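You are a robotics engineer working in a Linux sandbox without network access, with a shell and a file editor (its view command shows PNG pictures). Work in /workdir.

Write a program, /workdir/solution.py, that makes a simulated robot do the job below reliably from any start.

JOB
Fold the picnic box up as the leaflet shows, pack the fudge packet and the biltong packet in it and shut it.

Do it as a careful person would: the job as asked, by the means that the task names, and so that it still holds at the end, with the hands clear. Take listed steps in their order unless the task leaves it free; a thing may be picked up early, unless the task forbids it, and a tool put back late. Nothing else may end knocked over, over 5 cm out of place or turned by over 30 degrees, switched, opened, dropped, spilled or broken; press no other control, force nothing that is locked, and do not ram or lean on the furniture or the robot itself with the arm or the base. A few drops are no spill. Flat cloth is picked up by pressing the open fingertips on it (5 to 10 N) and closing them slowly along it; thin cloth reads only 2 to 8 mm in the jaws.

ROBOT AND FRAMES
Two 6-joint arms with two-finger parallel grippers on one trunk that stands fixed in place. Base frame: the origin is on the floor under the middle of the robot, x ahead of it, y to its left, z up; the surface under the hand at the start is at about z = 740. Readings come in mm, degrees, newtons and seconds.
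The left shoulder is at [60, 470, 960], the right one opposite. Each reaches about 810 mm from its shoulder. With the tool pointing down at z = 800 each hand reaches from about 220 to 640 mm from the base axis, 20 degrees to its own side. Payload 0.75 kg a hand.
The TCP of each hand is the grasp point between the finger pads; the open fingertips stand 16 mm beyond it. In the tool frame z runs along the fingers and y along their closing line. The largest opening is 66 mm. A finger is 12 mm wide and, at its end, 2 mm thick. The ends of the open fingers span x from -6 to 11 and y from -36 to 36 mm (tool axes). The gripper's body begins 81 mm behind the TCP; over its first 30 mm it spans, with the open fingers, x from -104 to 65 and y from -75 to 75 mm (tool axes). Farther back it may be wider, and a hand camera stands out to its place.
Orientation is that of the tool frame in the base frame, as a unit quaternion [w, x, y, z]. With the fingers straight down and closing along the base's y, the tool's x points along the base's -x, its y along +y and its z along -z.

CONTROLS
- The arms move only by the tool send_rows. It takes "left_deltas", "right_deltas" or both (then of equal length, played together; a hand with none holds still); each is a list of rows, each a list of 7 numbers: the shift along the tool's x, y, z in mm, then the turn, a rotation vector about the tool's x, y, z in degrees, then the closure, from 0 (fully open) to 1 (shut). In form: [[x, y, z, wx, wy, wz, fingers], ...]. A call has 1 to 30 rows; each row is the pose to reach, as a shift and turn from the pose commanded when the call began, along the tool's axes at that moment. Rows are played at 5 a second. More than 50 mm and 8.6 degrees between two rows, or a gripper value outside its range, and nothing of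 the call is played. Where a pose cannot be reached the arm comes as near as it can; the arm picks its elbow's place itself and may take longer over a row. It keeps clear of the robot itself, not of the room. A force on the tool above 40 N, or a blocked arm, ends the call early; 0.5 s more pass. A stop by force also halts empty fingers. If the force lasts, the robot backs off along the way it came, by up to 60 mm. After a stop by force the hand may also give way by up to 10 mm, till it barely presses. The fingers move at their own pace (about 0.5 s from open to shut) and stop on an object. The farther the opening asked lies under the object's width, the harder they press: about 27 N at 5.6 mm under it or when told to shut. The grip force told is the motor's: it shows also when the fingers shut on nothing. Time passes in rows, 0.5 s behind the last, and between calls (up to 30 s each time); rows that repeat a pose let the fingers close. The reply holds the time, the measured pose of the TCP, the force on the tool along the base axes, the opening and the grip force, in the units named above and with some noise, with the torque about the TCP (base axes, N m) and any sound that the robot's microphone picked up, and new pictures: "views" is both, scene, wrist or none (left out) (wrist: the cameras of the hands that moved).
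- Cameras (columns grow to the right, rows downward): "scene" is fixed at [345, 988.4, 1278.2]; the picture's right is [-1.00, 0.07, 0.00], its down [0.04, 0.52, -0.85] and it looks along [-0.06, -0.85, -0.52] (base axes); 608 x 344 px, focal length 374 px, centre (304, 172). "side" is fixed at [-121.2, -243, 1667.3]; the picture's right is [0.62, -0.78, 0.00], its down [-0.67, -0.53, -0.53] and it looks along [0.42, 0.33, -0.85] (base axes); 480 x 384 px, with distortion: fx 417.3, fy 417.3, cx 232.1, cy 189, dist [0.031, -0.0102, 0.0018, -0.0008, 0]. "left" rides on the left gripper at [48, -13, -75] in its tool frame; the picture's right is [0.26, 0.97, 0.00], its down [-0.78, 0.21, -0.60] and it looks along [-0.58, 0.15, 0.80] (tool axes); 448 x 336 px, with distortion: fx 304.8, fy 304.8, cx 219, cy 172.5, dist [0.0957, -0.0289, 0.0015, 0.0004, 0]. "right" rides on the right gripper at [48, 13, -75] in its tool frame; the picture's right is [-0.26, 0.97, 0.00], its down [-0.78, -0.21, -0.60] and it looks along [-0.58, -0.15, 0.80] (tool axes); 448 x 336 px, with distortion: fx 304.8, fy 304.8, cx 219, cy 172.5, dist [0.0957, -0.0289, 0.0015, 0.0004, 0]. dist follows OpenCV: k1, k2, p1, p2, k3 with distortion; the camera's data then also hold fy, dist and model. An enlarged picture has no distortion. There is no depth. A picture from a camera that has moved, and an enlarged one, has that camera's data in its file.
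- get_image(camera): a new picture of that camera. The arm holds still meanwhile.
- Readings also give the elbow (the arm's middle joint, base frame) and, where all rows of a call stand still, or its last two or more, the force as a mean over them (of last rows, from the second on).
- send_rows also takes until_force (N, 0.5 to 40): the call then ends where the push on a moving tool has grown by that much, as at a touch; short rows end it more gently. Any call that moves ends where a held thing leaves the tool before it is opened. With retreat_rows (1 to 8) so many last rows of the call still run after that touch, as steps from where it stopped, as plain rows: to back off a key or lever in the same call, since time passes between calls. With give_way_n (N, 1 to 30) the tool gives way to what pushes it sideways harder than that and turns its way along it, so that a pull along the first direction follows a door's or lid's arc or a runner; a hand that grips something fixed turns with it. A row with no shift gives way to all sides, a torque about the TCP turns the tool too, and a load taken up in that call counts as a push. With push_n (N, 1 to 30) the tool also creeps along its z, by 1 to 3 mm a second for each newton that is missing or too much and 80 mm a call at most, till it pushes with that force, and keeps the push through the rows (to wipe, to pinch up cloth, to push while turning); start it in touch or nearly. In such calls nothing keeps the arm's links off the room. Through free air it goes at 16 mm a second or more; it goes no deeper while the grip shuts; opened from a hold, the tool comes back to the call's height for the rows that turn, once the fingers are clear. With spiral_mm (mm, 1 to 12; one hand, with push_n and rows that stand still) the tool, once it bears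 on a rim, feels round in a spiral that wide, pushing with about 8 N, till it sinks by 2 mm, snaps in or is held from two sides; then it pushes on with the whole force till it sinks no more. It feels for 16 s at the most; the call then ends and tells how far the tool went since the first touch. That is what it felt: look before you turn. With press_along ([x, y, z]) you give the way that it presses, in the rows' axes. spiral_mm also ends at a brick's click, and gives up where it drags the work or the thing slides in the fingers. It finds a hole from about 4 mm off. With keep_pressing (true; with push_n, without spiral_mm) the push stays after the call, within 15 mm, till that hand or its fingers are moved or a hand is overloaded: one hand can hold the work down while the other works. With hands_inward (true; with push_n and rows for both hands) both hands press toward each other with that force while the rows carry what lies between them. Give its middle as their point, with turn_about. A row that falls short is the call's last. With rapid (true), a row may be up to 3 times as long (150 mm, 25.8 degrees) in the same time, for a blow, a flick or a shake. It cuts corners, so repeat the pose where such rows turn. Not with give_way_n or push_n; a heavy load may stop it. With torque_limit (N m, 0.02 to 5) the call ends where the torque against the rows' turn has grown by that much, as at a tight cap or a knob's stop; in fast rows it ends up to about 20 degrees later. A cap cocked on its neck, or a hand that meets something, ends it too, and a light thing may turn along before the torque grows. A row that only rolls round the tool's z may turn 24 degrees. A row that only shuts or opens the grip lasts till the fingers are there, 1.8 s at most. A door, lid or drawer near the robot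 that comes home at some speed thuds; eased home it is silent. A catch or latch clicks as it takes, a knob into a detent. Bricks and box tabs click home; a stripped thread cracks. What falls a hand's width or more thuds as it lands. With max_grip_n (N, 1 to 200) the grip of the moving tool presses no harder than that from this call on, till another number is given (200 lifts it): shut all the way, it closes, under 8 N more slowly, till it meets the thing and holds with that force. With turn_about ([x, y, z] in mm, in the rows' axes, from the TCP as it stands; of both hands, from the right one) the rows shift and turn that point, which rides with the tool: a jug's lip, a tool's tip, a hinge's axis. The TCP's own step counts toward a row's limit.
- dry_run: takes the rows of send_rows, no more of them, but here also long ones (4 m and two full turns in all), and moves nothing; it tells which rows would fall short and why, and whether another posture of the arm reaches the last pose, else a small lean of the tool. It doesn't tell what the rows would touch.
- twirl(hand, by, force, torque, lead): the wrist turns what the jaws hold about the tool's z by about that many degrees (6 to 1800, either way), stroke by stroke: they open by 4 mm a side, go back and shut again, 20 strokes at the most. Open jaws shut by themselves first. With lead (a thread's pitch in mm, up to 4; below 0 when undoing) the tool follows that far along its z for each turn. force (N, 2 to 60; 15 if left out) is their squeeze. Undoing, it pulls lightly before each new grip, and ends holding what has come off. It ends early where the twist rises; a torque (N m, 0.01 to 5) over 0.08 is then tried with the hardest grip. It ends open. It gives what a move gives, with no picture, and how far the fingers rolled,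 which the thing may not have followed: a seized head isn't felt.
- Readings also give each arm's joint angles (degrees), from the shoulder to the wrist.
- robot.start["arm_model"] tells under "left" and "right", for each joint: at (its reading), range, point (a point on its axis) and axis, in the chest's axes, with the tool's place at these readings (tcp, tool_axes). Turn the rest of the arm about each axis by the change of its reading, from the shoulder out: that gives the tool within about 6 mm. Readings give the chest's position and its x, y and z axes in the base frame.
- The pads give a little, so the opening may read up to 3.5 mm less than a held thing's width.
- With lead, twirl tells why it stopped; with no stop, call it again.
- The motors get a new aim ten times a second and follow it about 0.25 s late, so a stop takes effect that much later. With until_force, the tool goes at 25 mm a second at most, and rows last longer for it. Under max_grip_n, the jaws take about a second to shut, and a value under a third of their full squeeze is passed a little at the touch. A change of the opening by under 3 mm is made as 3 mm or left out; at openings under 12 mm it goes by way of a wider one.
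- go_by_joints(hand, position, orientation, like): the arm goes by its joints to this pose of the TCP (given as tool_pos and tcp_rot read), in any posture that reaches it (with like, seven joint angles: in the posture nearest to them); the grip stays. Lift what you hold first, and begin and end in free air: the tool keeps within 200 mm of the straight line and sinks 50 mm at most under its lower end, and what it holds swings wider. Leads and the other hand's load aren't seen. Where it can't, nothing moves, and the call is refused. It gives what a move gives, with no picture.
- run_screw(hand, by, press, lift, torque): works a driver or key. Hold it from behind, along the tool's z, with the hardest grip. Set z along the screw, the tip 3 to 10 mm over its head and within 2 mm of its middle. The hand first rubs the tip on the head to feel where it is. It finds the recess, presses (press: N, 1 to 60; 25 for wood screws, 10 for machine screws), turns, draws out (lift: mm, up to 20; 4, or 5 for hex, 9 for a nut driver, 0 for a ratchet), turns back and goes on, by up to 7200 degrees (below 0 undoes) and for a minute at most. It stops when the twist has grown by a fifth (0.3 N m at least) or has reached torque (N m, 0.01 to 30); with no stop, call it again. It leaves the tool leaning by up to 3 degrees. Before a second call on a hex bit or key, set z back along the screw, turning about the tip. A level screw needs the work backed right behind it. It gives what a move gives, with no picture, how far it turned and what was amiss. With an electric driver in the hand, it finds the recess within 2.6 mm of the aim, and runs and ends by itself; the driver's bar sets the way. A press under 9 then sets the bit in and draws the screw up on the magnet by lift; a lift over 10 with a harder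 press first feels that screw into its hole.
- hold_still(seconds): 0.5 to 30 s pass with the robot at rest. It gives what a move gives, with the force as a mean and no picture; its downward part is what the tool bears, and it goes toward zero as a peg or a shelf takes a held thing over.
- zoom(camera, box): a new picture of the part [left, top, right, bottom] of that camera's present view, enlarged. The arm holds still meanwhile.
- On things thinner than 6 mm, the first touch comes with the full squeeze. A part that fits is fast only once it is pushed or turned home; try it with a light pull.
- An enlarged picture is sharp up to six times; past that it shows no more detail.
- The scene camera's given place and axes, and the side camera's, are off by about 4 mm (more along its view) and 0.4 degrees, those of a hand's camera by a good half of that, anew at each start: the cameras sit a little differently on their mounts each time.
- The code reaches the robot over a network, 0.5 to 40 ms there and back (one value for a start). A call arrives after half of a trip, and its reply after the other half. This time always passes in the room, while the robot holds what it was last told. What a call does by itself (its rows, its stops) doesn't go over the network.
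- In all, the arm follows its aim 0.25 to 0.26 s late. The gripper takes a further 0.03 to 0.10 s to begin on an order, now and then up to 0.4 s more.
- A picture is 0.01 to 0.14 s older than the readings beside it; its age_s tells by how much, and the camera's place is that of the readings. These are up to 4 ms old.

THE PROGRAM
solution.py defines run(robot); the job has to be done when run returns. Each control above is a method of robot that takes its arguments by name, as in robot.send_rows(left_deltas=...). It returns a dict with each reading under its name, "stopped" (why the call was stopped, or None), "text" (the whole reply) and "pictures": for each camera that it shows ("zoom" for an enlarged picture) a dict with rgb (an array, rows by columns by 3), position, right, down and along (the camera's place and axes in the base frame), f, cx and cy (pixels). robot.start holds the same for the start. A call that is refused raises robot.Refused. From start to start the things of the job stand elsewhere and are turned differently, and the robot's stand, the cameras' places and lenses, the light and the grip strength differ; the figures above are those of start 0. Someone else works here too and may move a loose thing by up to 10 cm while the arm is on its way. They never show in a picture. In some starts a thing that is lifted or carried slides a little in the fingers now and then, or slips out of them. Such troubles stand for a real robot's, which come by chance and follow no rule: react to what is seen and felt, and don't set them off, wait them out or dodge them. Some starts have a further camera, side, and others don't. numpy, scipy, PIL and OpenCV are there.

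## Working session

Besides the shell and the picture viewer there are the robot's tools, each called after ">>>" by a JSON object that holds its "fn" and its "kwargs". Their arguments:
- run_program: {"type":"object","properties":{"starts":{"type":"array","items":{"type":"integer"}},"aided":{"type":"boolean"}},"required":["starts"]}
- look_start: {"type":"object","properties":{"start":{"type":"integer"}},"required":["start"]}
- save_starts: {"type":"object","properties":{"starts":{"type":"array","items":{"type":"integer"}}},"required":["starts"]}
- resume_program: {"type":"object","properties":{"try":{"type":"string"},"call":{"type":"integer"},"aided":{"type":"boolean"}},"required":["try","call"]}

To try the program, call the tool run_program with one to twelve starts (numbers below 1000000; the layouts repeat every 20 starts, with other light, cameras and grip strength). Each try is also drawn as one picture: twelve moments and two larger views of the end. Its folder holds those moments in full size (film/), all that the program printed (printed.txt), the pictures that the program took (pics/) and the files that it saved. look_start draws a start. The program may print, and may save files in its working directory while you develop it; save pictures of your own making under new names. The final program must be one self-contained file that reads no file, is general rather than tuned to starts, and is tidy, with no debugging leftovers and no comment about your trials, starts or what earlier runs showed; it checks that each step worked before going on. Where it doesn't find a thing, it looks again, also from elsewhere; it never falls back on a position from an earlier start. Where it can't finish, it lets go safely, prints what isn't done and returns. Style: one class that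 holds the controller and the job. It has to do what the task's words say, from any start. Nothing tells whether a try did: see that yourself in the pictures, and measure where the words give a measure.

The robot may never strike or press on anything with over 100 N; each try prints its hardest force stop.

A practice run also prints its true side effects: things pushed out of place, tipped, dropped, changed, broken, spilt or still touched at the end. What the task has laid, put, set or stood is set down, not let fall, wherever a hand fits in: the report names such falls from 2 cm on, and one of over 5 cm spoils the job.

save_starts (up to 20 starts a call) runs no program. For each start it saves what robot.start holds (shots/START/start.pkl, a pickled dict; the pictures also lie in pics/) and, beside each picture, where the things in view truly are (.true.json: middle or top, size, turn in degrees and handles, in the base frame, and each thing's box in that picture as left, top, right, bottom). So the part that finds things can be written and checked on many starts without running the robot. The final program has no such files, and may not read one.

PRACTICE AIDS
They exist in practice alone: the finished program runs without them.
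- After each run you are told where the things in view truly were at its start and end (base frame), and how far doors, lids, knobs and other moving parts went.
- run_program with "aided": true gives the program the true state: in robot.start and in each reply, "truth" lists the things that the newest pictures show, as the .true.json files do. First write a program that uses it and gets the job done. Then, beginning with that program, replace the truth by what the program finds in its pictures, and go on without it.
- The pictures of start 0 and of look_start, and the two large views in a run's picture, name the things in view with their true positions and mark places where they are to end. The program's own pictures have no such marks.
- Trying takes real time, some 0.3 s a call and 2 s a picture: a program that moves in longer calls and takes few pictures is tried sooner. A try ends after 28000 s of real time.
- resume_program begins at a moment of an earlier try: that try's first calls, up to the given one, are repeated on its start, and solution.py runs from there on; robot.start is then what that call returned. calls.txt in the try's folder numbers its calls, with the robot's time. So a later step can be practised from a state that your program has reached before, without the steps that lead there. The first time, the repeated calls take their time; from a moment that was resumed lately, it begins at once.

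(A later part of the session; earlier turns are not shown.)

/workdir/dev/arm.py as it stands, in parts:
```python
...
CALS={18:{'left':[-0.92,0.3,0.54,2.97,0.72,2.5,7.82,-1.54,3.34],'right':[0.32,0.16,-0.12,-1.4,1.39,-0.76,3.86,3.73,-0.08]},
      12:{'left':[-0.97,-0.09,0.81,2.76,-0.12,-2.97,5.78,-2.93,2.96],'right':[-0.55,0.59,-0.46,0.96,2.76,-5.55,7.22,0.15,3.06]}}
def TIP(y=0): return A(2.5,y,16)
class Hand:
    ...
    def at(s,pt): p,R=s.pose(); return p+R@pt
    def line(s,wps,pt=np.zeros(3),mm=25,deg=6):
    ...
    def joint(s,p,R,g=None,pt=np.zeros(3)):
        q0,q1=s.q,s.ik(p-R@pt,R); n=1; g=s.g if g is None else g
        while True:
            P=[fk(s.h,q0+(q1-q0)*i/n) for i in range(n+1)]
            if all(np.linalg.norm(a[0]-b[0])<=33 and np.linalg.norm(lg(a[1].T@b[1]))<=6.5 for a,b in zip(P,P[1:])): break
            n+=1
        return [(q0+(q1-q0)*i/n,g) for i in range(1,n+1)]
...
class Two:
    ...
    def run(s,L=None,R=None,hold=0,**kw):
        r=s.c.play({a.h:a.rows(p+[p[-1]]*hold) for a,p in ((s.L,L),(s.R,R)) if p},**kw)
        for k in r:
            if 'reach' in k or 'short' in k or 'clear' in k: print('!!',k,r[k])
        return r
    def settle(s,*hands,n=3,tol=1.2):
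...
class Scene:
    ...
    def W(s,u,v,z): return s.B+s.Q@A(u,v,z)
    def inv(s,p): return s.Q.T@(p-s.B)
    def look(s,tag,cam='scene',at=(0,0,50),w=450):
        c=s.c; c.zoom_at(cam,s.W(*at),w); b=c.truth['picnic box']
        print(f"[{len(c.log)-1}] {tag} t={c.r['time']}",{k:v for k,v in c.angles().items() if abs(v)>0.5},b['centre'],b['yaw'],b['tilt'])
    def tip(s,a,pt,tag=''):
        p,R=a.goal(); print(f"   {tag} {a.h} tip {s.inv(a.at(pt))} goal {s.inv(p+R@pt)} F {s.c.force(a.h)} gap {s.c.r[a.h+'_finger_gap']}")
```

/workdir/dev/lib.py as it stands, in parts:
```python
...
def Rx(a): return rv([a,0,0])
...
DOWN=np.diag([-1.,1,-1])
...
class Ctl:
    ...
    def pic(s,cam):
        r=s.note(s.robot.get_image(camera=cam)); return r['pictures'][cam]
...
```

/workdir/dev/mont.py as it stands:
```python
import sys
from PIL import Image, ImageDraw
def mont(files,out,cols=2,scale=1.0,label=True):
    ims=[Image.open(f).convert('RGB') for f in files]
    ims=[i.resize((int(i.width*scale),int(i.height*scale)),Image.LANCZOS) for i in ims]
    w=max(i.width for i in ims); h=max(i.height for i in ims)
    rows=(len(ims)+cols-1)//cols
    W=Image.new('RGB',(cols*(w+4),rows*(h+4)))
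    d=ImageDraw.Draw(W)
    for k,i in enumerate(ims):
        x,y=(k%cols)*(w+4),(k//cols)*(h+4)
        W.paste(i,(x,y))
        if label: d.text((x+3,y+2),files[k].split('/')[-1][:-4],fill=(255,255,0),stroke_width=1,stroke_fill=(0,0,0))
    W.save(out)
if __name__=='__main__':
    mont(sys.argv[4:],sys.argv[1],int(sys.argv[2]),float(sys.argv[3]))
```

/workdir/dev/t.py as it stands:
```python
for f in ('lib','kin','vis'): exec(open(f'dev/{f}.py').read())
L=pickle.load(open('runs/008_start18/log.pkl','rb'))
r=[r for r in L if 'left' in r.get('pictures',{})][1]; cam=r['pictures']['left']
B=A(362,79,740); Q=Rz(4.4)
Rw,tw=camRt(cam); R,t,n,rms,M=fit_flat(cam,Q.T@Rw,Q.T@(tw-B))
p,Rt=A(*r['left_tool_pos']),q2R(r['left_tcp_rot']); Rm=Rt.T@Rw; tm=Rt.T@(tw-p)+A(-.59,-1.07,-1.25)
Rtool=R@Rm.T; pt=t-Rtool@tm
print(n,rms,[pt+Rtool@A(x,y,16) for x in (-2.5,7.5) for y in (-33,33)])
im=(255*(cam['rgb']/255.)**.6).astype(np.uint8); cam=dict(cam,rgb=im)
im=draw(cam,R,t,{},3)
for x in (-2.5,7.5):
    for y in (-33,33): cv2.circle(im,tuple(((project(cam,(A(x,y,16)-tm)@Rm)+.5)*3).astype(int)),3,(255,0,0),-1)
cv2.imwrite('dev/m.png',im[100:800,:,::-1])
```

View /workdir/dev/m.png

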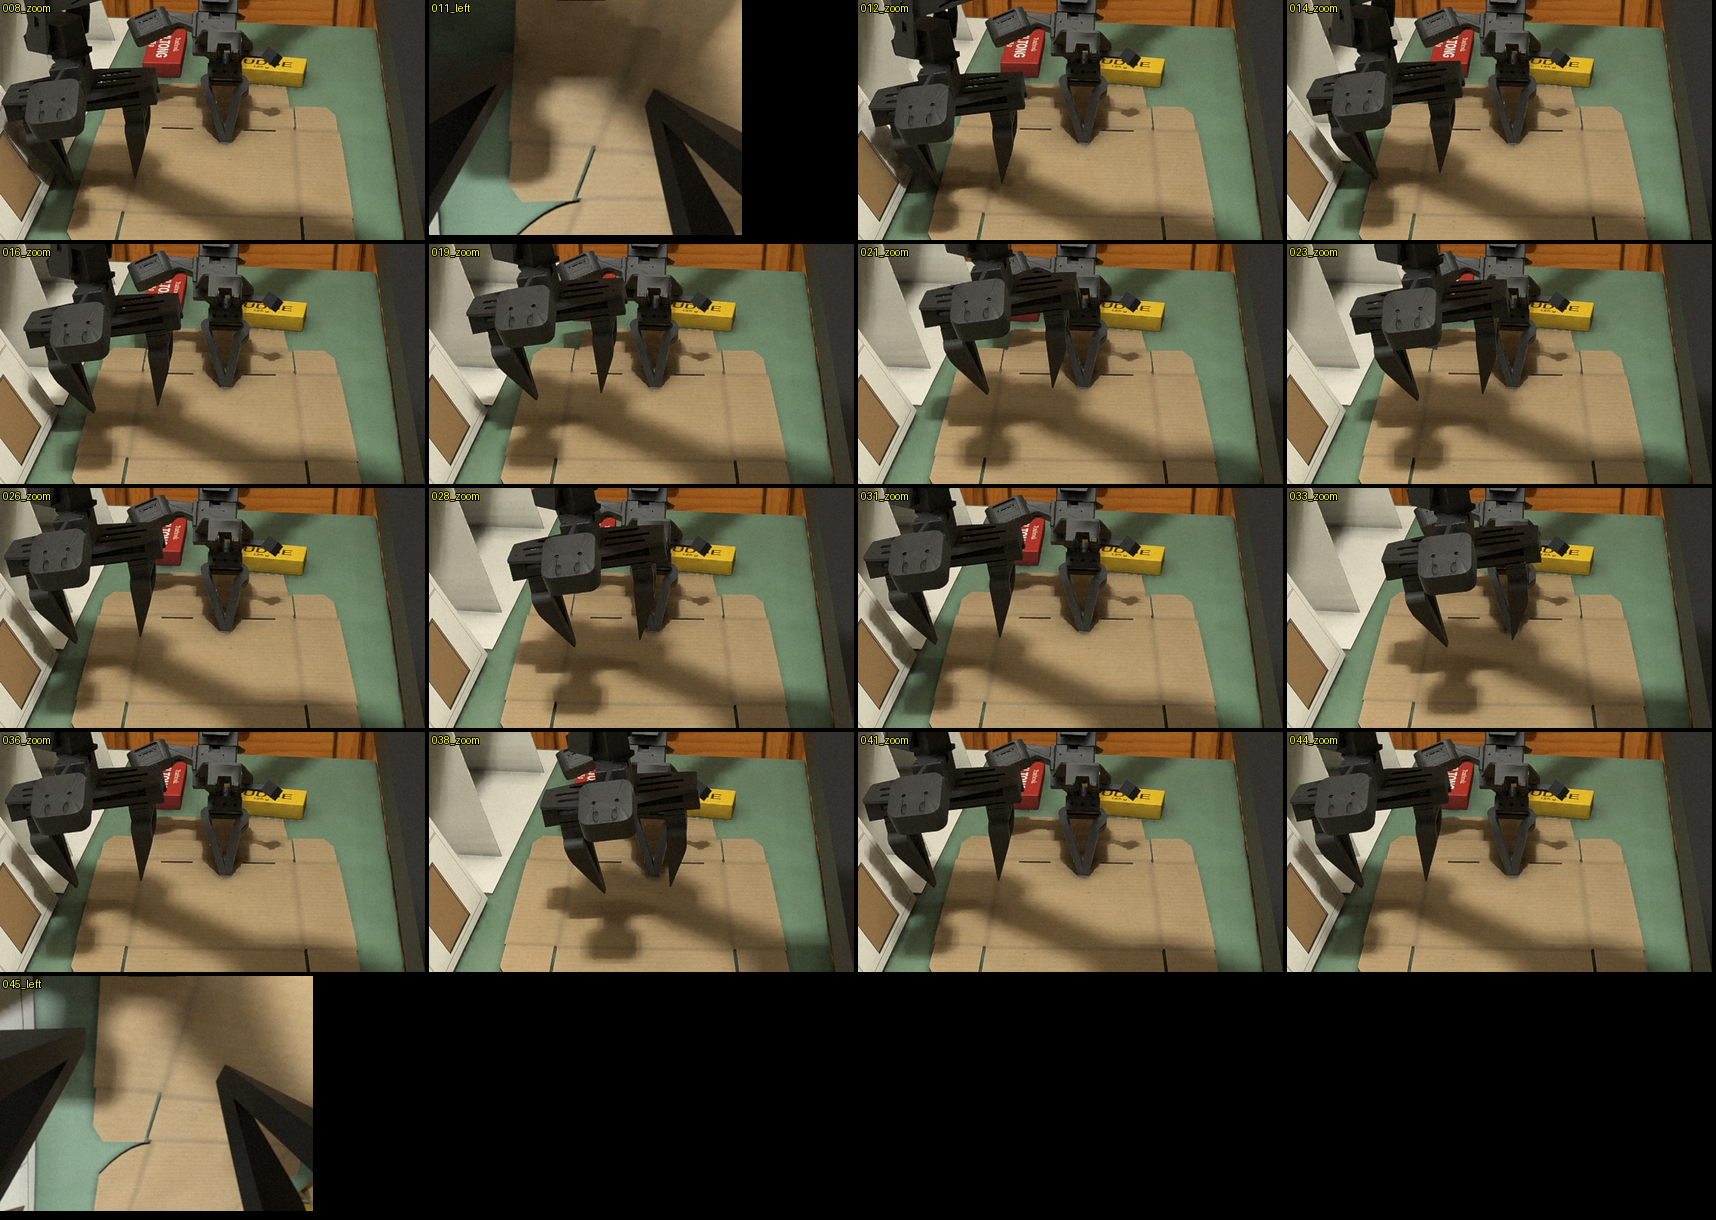

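```bash
cd /workdir; rm -f dev/m.png; sed -i "s/^r=\[r for r in L.*/i=[i for i,r in enumerate(L) if 'left' in r.get('pictures',{})][1]; cam=L[i]['pictures']['left']; print(L[i].keys()); r=L[i-1]/" dev/t.py; python3 dev/t.py
```

```text
dict_keys(['stopped', 'text', 'taken', 'truth', 'pictures'])
35 0.3774425497196932 [array([140. ,  44.1,   4.8]), array([74.7, 45.3, 14.9]), array([139.8,  34.1,   4.9]), array([74.6, 35.3, 14.9])]
```

View /workdir/dev/m.png

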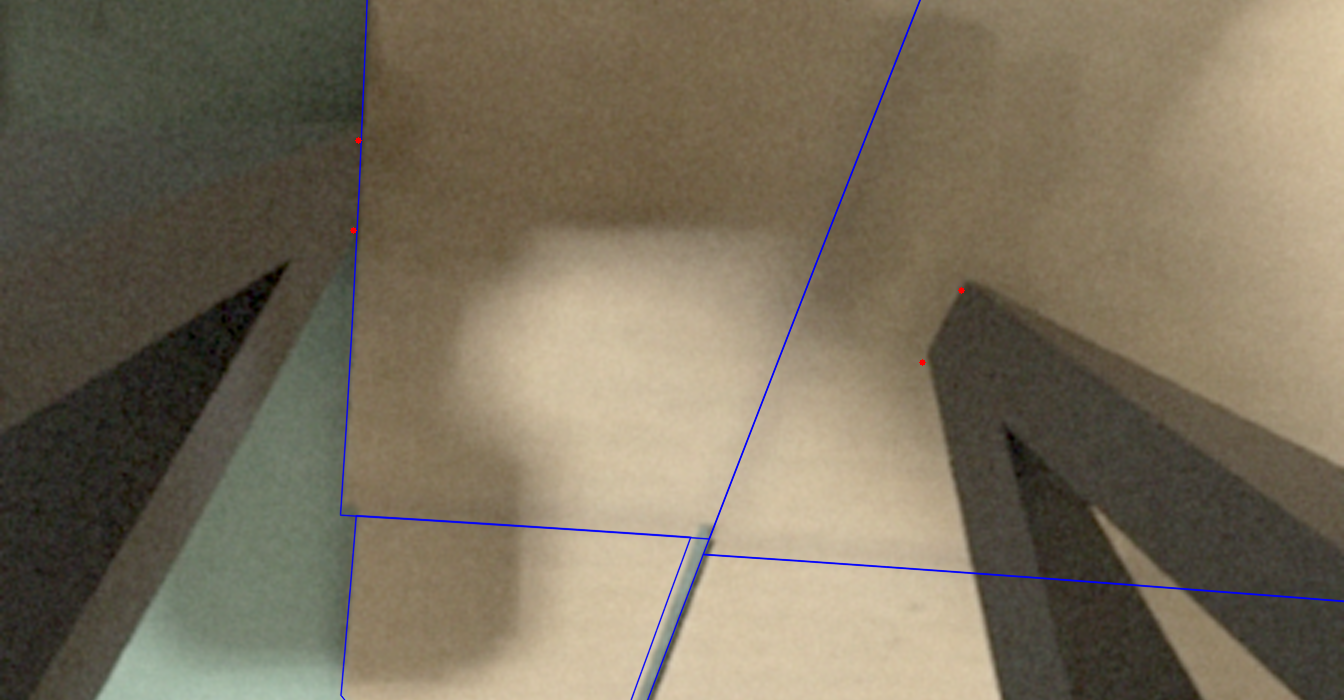

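```bash
cd /workdir; cat > dev/e6.py <<'E'
def main(c,robot):
    T=Two(c,CALS[12]); L,R=T.L,T.R; S=Scene(c,T); W=S.W; Q=S.Q
    RR=Q@Rx(50)@DOWN; RL=Q@Rx(-30)@DOWN
    tr=TIP(-33); tl=TIP()
    T.run(L.joint(W(105,-30,40),RL,1,tl),R.joint(W(112,-160,40),RR,0,tr))
    T.run(L.line([(W(105,-30,8),)],tl,8),R.line([(W(112,-160,8),)],tr,8))
    T.settle(L,R); S.tip(L,tl); S.tip(R,tr)
    T.run(L.line([(W(105,-26,-12),)],tl,3),R.line([(W(112,-160,-4),)],tr,3)); S.tip(L,tl); S.tip(R,tr)
    for v in (-150,-144,-138,-132):
        T.run(R=R.line([(W(112,v,-4),)],tr,2)); S.tip(R,tr)
    S.look('in',at=(112,-140,20),w=250); c.pic('right')
    v0=S.inv(R.at(tr))[1]
    for v,z in ((-132,4),(-130,12)):
        T.run(R=R.line([(W(112,v,z),)],tr,1.5)); S.tip(R,tr); S.look(z,at=(112,-140,20),w=250)
    if abs(c.truth['right front ear']['now'])<5: return
    for v in (-110,-90,-70):
        T.run(R=R.line([(W(112,v,22),)],tr,4)); S.tip(R,tr); S.look(f'push {v}',at=(112,-100,20),w=300)
        T.run(R=R.line([(W(112,-135,12),)],tr,8)); S.look('released',at=(112,-100,20),w=300)
E
dev/mk dev/arm.py dev/e6.py
```

```text
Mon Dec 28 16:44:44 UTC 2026
```

>>> {"fn": "run_program", "kwargs": {"starts": [12], "aided": true}}

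```text
start 12: the program ran to its end; ended at 17 s after 16 calls; force stops 0; side effects: picnic right side is still touched; picnic right front ear is still touched; picture: runs/009_start12/film.png
truly, at the start (base frame, mm): picnic box middle [375.0, 124.0, 741.0], turned 8.0 degrees; fudge packet middle [304.0, -193.0, 751.0], turned -94.0 degrees; picnic box inside top [375.0, 126.0, 743.0], turned 8.0 degrees; biltong packet middle [424.0, -258.0, 751.0], turned 177.0 degrees; picnic box left side middle [263.0, 109.0, 741.0], turned to 0.0 degrees (shut 90.0, open 0.0); picnic box front wall middle [391.0, 7.0, 741.0], turned to -0.0 degrees (shut 90.0, open 0.0); picnic box left front ear middle [279.0, -7.0, 741.0], turned to -0.0 degrees (shut 90.0, open 0.0); picnic box wall top middle [395.0, -22.0, 741.0], turned to -0.0 degrees (shut 90.0, open 0.0); picnic box inner wall middle [399.0, -52.0, 741.0], turned to -0.0 degrees (shut 90.0, open 0.0); picnic box right side middle [487.0, 140.0, 741.0], turned to 0.0 degrees (shut 90.0, open 0.0); picnic box back wall middle [359.0, 242.0, 741.0], turned to -0.0 degrees (shut 90.0, open 0.0); picnic box right front ear middle [503.0, 23.0, 741.0], turned to -0.0 degrees (shut 90.0, open 0.0); picnic box left back ear middle [247.0, 225.0, 741.0], turned to 0.0 degrees (shut 90.0, open 0.0); picnic box right back ear middle [471.0, 256.0, 741.0], turned to 0.0 degrees (shut 90.0, open 0.0); picnic box lid middle [344.0, 354.0, 741.0], turned to 0.0 degrees (shut 90.0, open 0.0); soap mould leaflet middle [676.0, -126.0, 873.0], turned 90.0 degrees
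truly, at the end (base frame, mm): picnic box middle [378.0, 123.0, 742.0], turned 8.0 degrees; fudge packet middle [304.0, -193.0, 751.0], turned -94.0 degrees; picnic box inside top [378.0, 124.0, 743.0], turned 8.0 degrees; biltong packet middle [424.0, -258.0, 751.0], turned 177.0 degrees; picnic box right side middle [490.0, 139.0, 741.0], turned to -0.0 degrees (shut 90.0, open 0.0); picnic box right front ear middle [507.0, 23.0, 743.0], turned to 3.7 degrees (shut 90.0, open 0.0); picnic box wall top middle [400.0, -24.0, 742.0], turned to -0.0 degrees (shut 90.0, open 0.0); picnic box front wall middle [396.0, 6.0, 742.0], turned to 0.0 degrees (shut 90.0, open 0.0); picnic box inner wall middle [404.0, -53.0, 742.0], turned to -0.0 degrees (shut 90.0, open 0.0); picnic box right back ear middle [473.0, 256.0, 742.0], turned to 0.0 degrees (shut 90.0, open 0.0); picnic box back wall middle [361.0, 240.0, 742.0], turned to 0.0 degrees (shut 90.0, open 0.0); soap mould leaflet middle [676.0, -126.0, 873.0], turned 90.0 degrees; picnic box left side middle [266.0, 106.0, 742.0], turned to 0.0 degrees (shut 90.0, open 0.0); picnic box left front ear middle [284.0, -10.0, 742.0], turned to 0.0 degrees (shut 90.0, open 0.0); picnic box right lid wing middle [445.0, 370.0, 741.0], turned to 0.0 degrees (shut 90.0, open 0.0); picnic box left back ear middle [249.0, 222.0, 742.0], turned to 0.0 degrees (shut 90.0, open 0.0)
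truly, parts that move: picnic box left side turns from 90 (shut) to 0 (open) degrees: 0 at the start, 0 to 0 on the way, 0 at the end; picnic box front wall turns from 90 (shut) to 0 (open) degrees: -0 at the start, -0 to -0 on the way, 0 at the end; picnic box left front ear turns from 90 (shut) to 0 (open) degrees: -0 at the start, -0 to -0 on the way, 0 at the end; picnic box wall top turns from 90 (shut) to 0 (open) degrees: -0 at the start, -0 to -0 on the way, -0 at the end; picnic box inner wall turns from 90 (shut) to 0 (open) degrees: -0 at the start, -0 to -0 on the way, -0 at the end; picnic box right side turns from 90 (shut) to 0 (open) degrees: 0 at the start, 0 to 0 on the way, -0 at the end; picnic box back wall turns from 90 (shut) to 0 (open) degrees: -0 at the start, -0 to -0 on the way, 0 at the end; picnic box right front ear turns from 90 (shut) to 0 (open) degrees: -0 at the start, -0 to 3.7 on the way, 3.7 at the end
```

```bash
cd /workdir; cat > dev/show <<'E'
#!/bin/bash
# show [cols] [scale] [first] : output and montage of the newest run
cd /workdir; rm -f dev/m.png; D=$(ls -d runs/* | tail -1); cat $D/out.txt; F=$(ls $D/pics/*.png | grep -v /000_ | tail -n +${3:-1}); [ -n "$F" ] && python3 dev/mont.py dev/m.png ${1:-3} ${2:-0.7} $F; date
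E
chmod +x dev/show; dev/show 3 0.75; python3 -c "
import pickle,glob
L=pickle.load(open(sorted(glob.glob('runs/*/log.pkl'))[-1],'rb'))
print([(round(b['wall']-a['wall'],1),b.get('time',list(b.get('pictures',{})))) for a,b in zip(L,L[1:])])"
```

```text
    left tip [104.6 -29.1   6.4] goal [105. -30.   8.] F [ 2.2 -1.2 -3.2] gap 0.0
    right tip [ 111.8 -159.6    6. ] goal [ 112. -160.    8.] F [ 6.8  3.4 -2.7] gap 66.0
    left tip [107.2 -31.7   3.5] goal [105. -26. -12.] F [-5.4  4.4 16.1] gap 0.0
    right tip [ 112.7 -158.1    1.3] goal [ 112. -160.   -4.] F [-2.6 -2.   1.9] gap 66.0
    right tip [ 114.9 -150.8    0.4] goal [ 112. -150.   -4.] F [-5.2 -4.9  1.8] gap 66.0
    right tip [ 117.2 -149.5    0.4] goal [ 112. -144.   -4.] F [-5.4 -6.5  2.7] gap 66.0
    right tip [ 121.9 -148.9    0.3] goal [ 112. -138.   -4.] F [-6.1 -9.6  4.9] gap 66.0
    right tip [ 126.3 -148.1    0.4] goal [ 112. -132.   -4.] F [ -6.3 -11.2   5.5] gap 66.0
[11] in t=14.0 {} [378.0, 123.0, 742.0] 8.0 0
    right tip [ 122.4 -148.4    0.6] goal [ 112. -132.    4.] F [ 8.3  1.1 -3.2] gap 66.0
[14] 4 t=15.7 {} [378.0, 123.0, 742.0] 8.0 0
    right tip [ 120.6 -148.4    4.2] goal [ 112. -130.   12.] F [ 1.9 -4.3 -2.1] gap 66.0
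[16] 12 t=17.5 {'right front ear': 3.7} [378.0, 123.0, 742.0] 8.0 0
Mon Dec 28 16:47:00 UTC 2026
[(4.9, 3.2), (2.6, 4.7), (1.4, 5.5), (1.8, 6.2), (1.2, 6.9), (5.5, 8.8), (4.3, 10.4), (3.3, 11.5), (5.3, 12.8), (5.2, 14.0), (0.7, ['zoom']), (0.6, ['right']), (6.1, 15.7), (0.7, ['zoom']), (7.6, 17.5), (1.0, ['zoom'])]
```

View /workdir/dev/m.png

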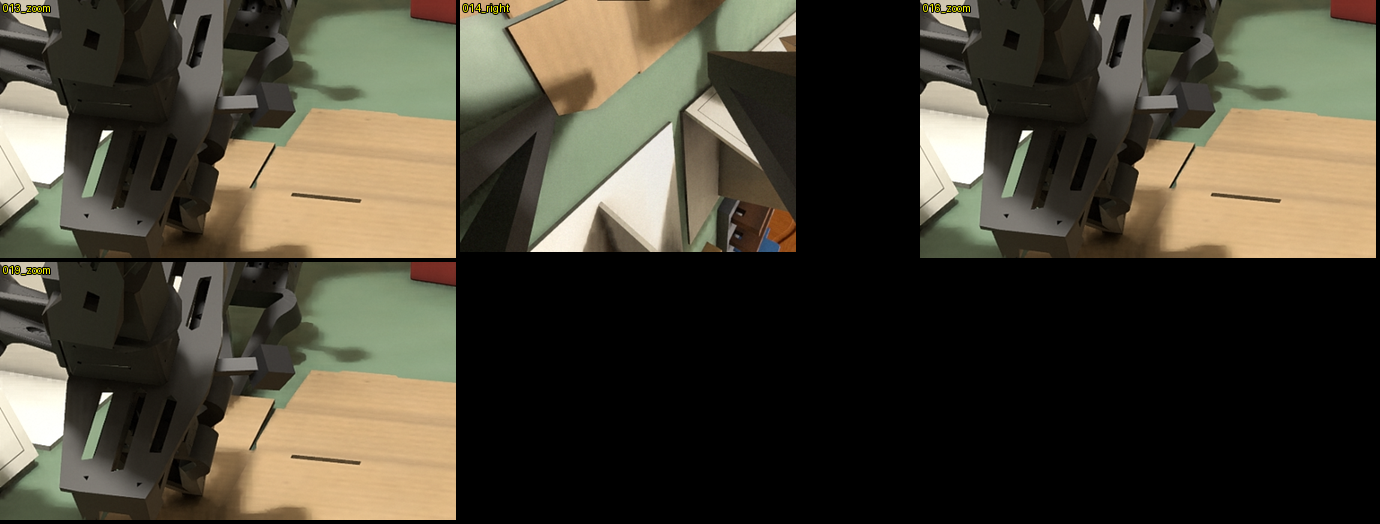

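```bash
cd /workdir; ls; ls dev runs; cat dev/arm.py; cat dev/e6.py; cat dev/mk dev/show dev/tail.py
```

```text
__pycache__
dev
pics
runs
shots
solution.py
start0
dev:
arm.py
ba.py
blank.png
blank_raw.png
cal.py
e1.py
e2.py
e3.py
e4.py
e5.py
e6.py
geo.py
kin.py
lib.py
m.png
m2.png
mk
mont.py
scene0.png
scene12.png
scene18.png
scene6.png
show
summ.py
t.py
tail.py
vis.py

runs:
002_start5
003_start6
004_start18
005_start12
005_start18
005_start4
006_start12
006_start18
007_start12
007_start18
008_start18
009_start12
FRIC=A(.33,.6,.38,.3,.2,.3)
CALS={18:{'left':[-0.92,0.3,0.54,2.97,0.72,2.5,7.82,-1.54,3.34],'right':[0.32,0.16,-0.12,-1.4,1.39,-0.76,3.86,3.73,-0.08]},
      12:{'left':[-0.97,-0.09,0.81,2.76,-0.12,-2.97,5.78,-2.93,2.96],'right':[-0.55,0.59,-0.46,0.96,2.76,-5.55,7.22,0.15,3.06]}}
def TIP(y=0): return A(2.5,y,16)
class Hand:
    def __init__(s,c,h,cal):
        s.c,s.h=c,h; s.dq,s.sh=A(*cal[:6]),A(*cal[6:9]); s.dir=np.zeros(6); s.trim=np.zeros(6)
        s.q=s.qm(); s.g=c.g[h]
    def qm(s): return ik(s.h,*s.c.meas(s.h))
    def fk(s,q): p,R=fk(s.h,q+s.dq); return p+s.sh,R
    def ik(s,p,R):
        q=ik(s.h,p-s.sh,R)
        if q is None: raise ValueError(f'{s.h} unreachable {p}')
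        q=q-s.dq
        if (q<LIM[:,0]+1).any() or (q>LIM[:,1]-1).any(): raise ValueError(f'{s.h} joint limit {q} at {p}')
        return q
    def pose(s): return s.fk(s.qm())
    def goal(s): return s.fk(s.q)
    def at(s,pt): p,R=s.pose(); return p+R@pt
    def line(s,wps,pt=np.zeros(3),mm=25,deg=6):
        p0,R0=s.goal(); p0=p0+R0@pt; g=s.g; out=[]
        for w in wps:
            p,R,g1=(list(w)+[None,None])[:3]
            p=p0 if p is None else p; R=R0 if R is None else R; g=g if g1 is None else g1
            d=lg(R0.T@R); n=max(1,math.ceil(np.linalg.norm(p-p0)/mm),math.ceil(np.linalg.norm(d)/deg))
            for i in range(1,n+1):
                Ri=R0@rv(d*i/n); out.append((s.ik(p0+(p-p0)*i/n-Ri@pt,Ri),g))
            p0,R0=p,R
        return out
    def joint(s,p,R,g=None,pt=np.zeros(3)):
        q0,q1=s.q,s.ik(p-R@pt,R); n=1; g=s.g if g is None else g
        while True:
            P=[fk(s.h,q0+(q1-q0)*i/n) for i in range(n+1)]
            if all(np.linalg.norm(a[0]-b[0])<=33 and np.linalg.norm(lg(a[1].T@b[1]))<=6.5 for a,b in zip(P,P[1:])): break
            n+=1
        return [(q0+(q1-q0)*i/n,g) for i in range(1,n+1)]
    def rows(s,path):
        out=[]
        for q,g in path:
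            s.dir=np.clip(s.dir+(q-s.q)/0.12,-1,1); s.q,s.g=q,g
            out.append((*fk(s.h,q+s.dir*FRIC+s.trim),g))
        return out
class Two:
    def __init__(s,c,cal):
        s.c=c; s.L=Hand(c,'left',cal['left']); s.R=Hand(c,'right',cal['right'])
    def run(s,L=None,R=None,hold=0,**kw):
        r=s.c.play({a.h:a.rows(p+[p[-1]]*hold) for a,p in ((s.L,L),(s.R,R)) if p},**kw)
        for k in r:
            if 'reach' in k or 'short' in k or 'clear' in k: print('!!',k,r[k])
        return r
    def settle(s,*hands,n=3,tol=1.2):
        for k in range(n):
            paths={}
            for a in hands:
                e=a.q-a.qm(); d=a.goal()[0]-a.pose()[0]
                if np.linalg.norm(d)>tol:
                    nd=np.where(np.abs(e)>0.1,np.sign(e),a.dir)
                    a.trim+=np.where(np.abs(e)>0.1,np.where(nd*a.dir>0,e*.9,e*.5),0); a.dir=nd
                    a.trim=np.clip(a.trim,-1.5,1.5)
                    paths[a.h[0].upper()]=[(a.q,a.g)]
            if not paths: break
            s.run(**paths)
    def state(s): return {a.h:(a.q.tolist(),a.g,a.dir.tolist(),a.trim.tolist(),[x.tolist() for x in s.c.cmd[a.h]]) for a in (s.L,s.R)}
class Scene:
    def __init__(s,c,T):
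        s.c,s.T=c,T; s.upd()
    def upd(s):
        t=s.c.truth; s.B=A(*t['picnic box']['centre']); s.B[2]=740; yaw=t['picnic box']['yaw']
        ps=[(A(*t[n]['pivot']),v) for n,v in (('front wall',-91.5),('back wall',91.7)) if n in t and t[n]['t']==t['picnic box']['t']]
        if len(ps)==2:
            d=ps[1][0]-ps[0][0]; yaw=(yaw+np.degrees(np.arctan2(-d[0],d[1])))/2
        s.Q=Rz(yaw)
    def W(s,u,v,z): return s.B+s.Q@A(u,v,z)
    def inv(s,p): return s.Q.T@(p-s.B)
    def look(s,tag,cam='scene',at=(0,0,50),w=450):
        c=s.c; c.zoom_at(cam,s.W(*at),w); b=c.truth['picnic box']
        print(f"[{len(c.log)-1}] {tag} t={c.r['time']}",{k:v for k,v in c.angles().items() if abs(v)>0.5},b['centre'],b['yaw'],b['tilt'])
    def tip(s,a,pt,tag=''):
        p,R=a.goal(); print(f"   {tag} {a.h} tip {s.inv(a.at(pt))} goal {s.inv(p+R@pt)} F {s.c.force(a.h)} gap {s.c.r[a.h+'_finger_gap']}")
def main(c,robot):
    T=Two(c,CALS[12]); L,R=T.L,T.R; S=Scene(c,T); W=S.W; Q=S.Q
    RR=Q@Rx(50)@DOWN; RL=Q@Rx(-30)@DOWN
    tr=TIP(-33); tl=TIP()
    T.run(L.joint(W(105,-30,40),RL,1,tl),R.joint(W(112,-160,40),RR,0,tr))
    T.run(L.line([(W(105,-30,8),)],tl,8),R.line([(W(112,-160,8),)],tr,8))
    T.settle(L,R); S.tip(L,tl); S.tip(R,tr)
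    T.run(L.line([(W(105,-26,-12),)],tl,3),R.line([(W(112,-160,-4),)],tr,3)); S.tip(L,tl); S.tip(R,tr)
    for v in (-150,-144,-138,-132):
        T.run(R=R.line([(W(112,v,-4),)],tr,2)); S.tip(R,tr)
    S.look('in',at=(112,-140,20),w=250); c.pic('right')
    v0=S.inv(R.at(tr))[1]
    for v,z in ((-132,4),(-130,12)):
        T.run(R=R.line([(W(112,v,z),)],tr,1.5)); S.tip(R,tr); S.look(z,at=(112,-140,20),w=250)
    if abs(c.truth['right front ear']['now'])<5: return
    for v in (-110,-90,-70):
        T.run(R=R.line([(W(112,v,22),)],tr,4)); S.tip(R,tr); S.look(f'push {v}',at=(112,-100,20),w=300)
        T.run(R=R.line([(W(112,-135,12),)],tr,8)); S.look('released',at=(112,-100,20),w=300)
#!/bin/bash
cd /workdir; cat dev/lib.py dev/kin.py dev/vis.py "$@" dev/tail.py > solution.py; python3 -m py_compile solution.py; date
#!/bin/bash
# show [cols] [scale] [first] : output and montage of the newest run
cd /workdir; rm -f dev/m.png; D=$(ls -d runs/* | tail -1); cat $D/out.txt; F=$(ls $D/pics/*.png | grep -v /000_ | tail -n +${3:-1}); [ -n "$F" ] && python3 dev/mont.py dev/m.png ${1:-3} ${2:-0.7} $F; date
def run(robot):
    import traceback, contextlib
    c=Ctl(robot)
    with open('out.txt','w') as f, contextlib.redirect_stdout(f):
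        try: main(c,robot)
        except Exception: traceback.print_exc(file=f)
        finally: c.save()
```

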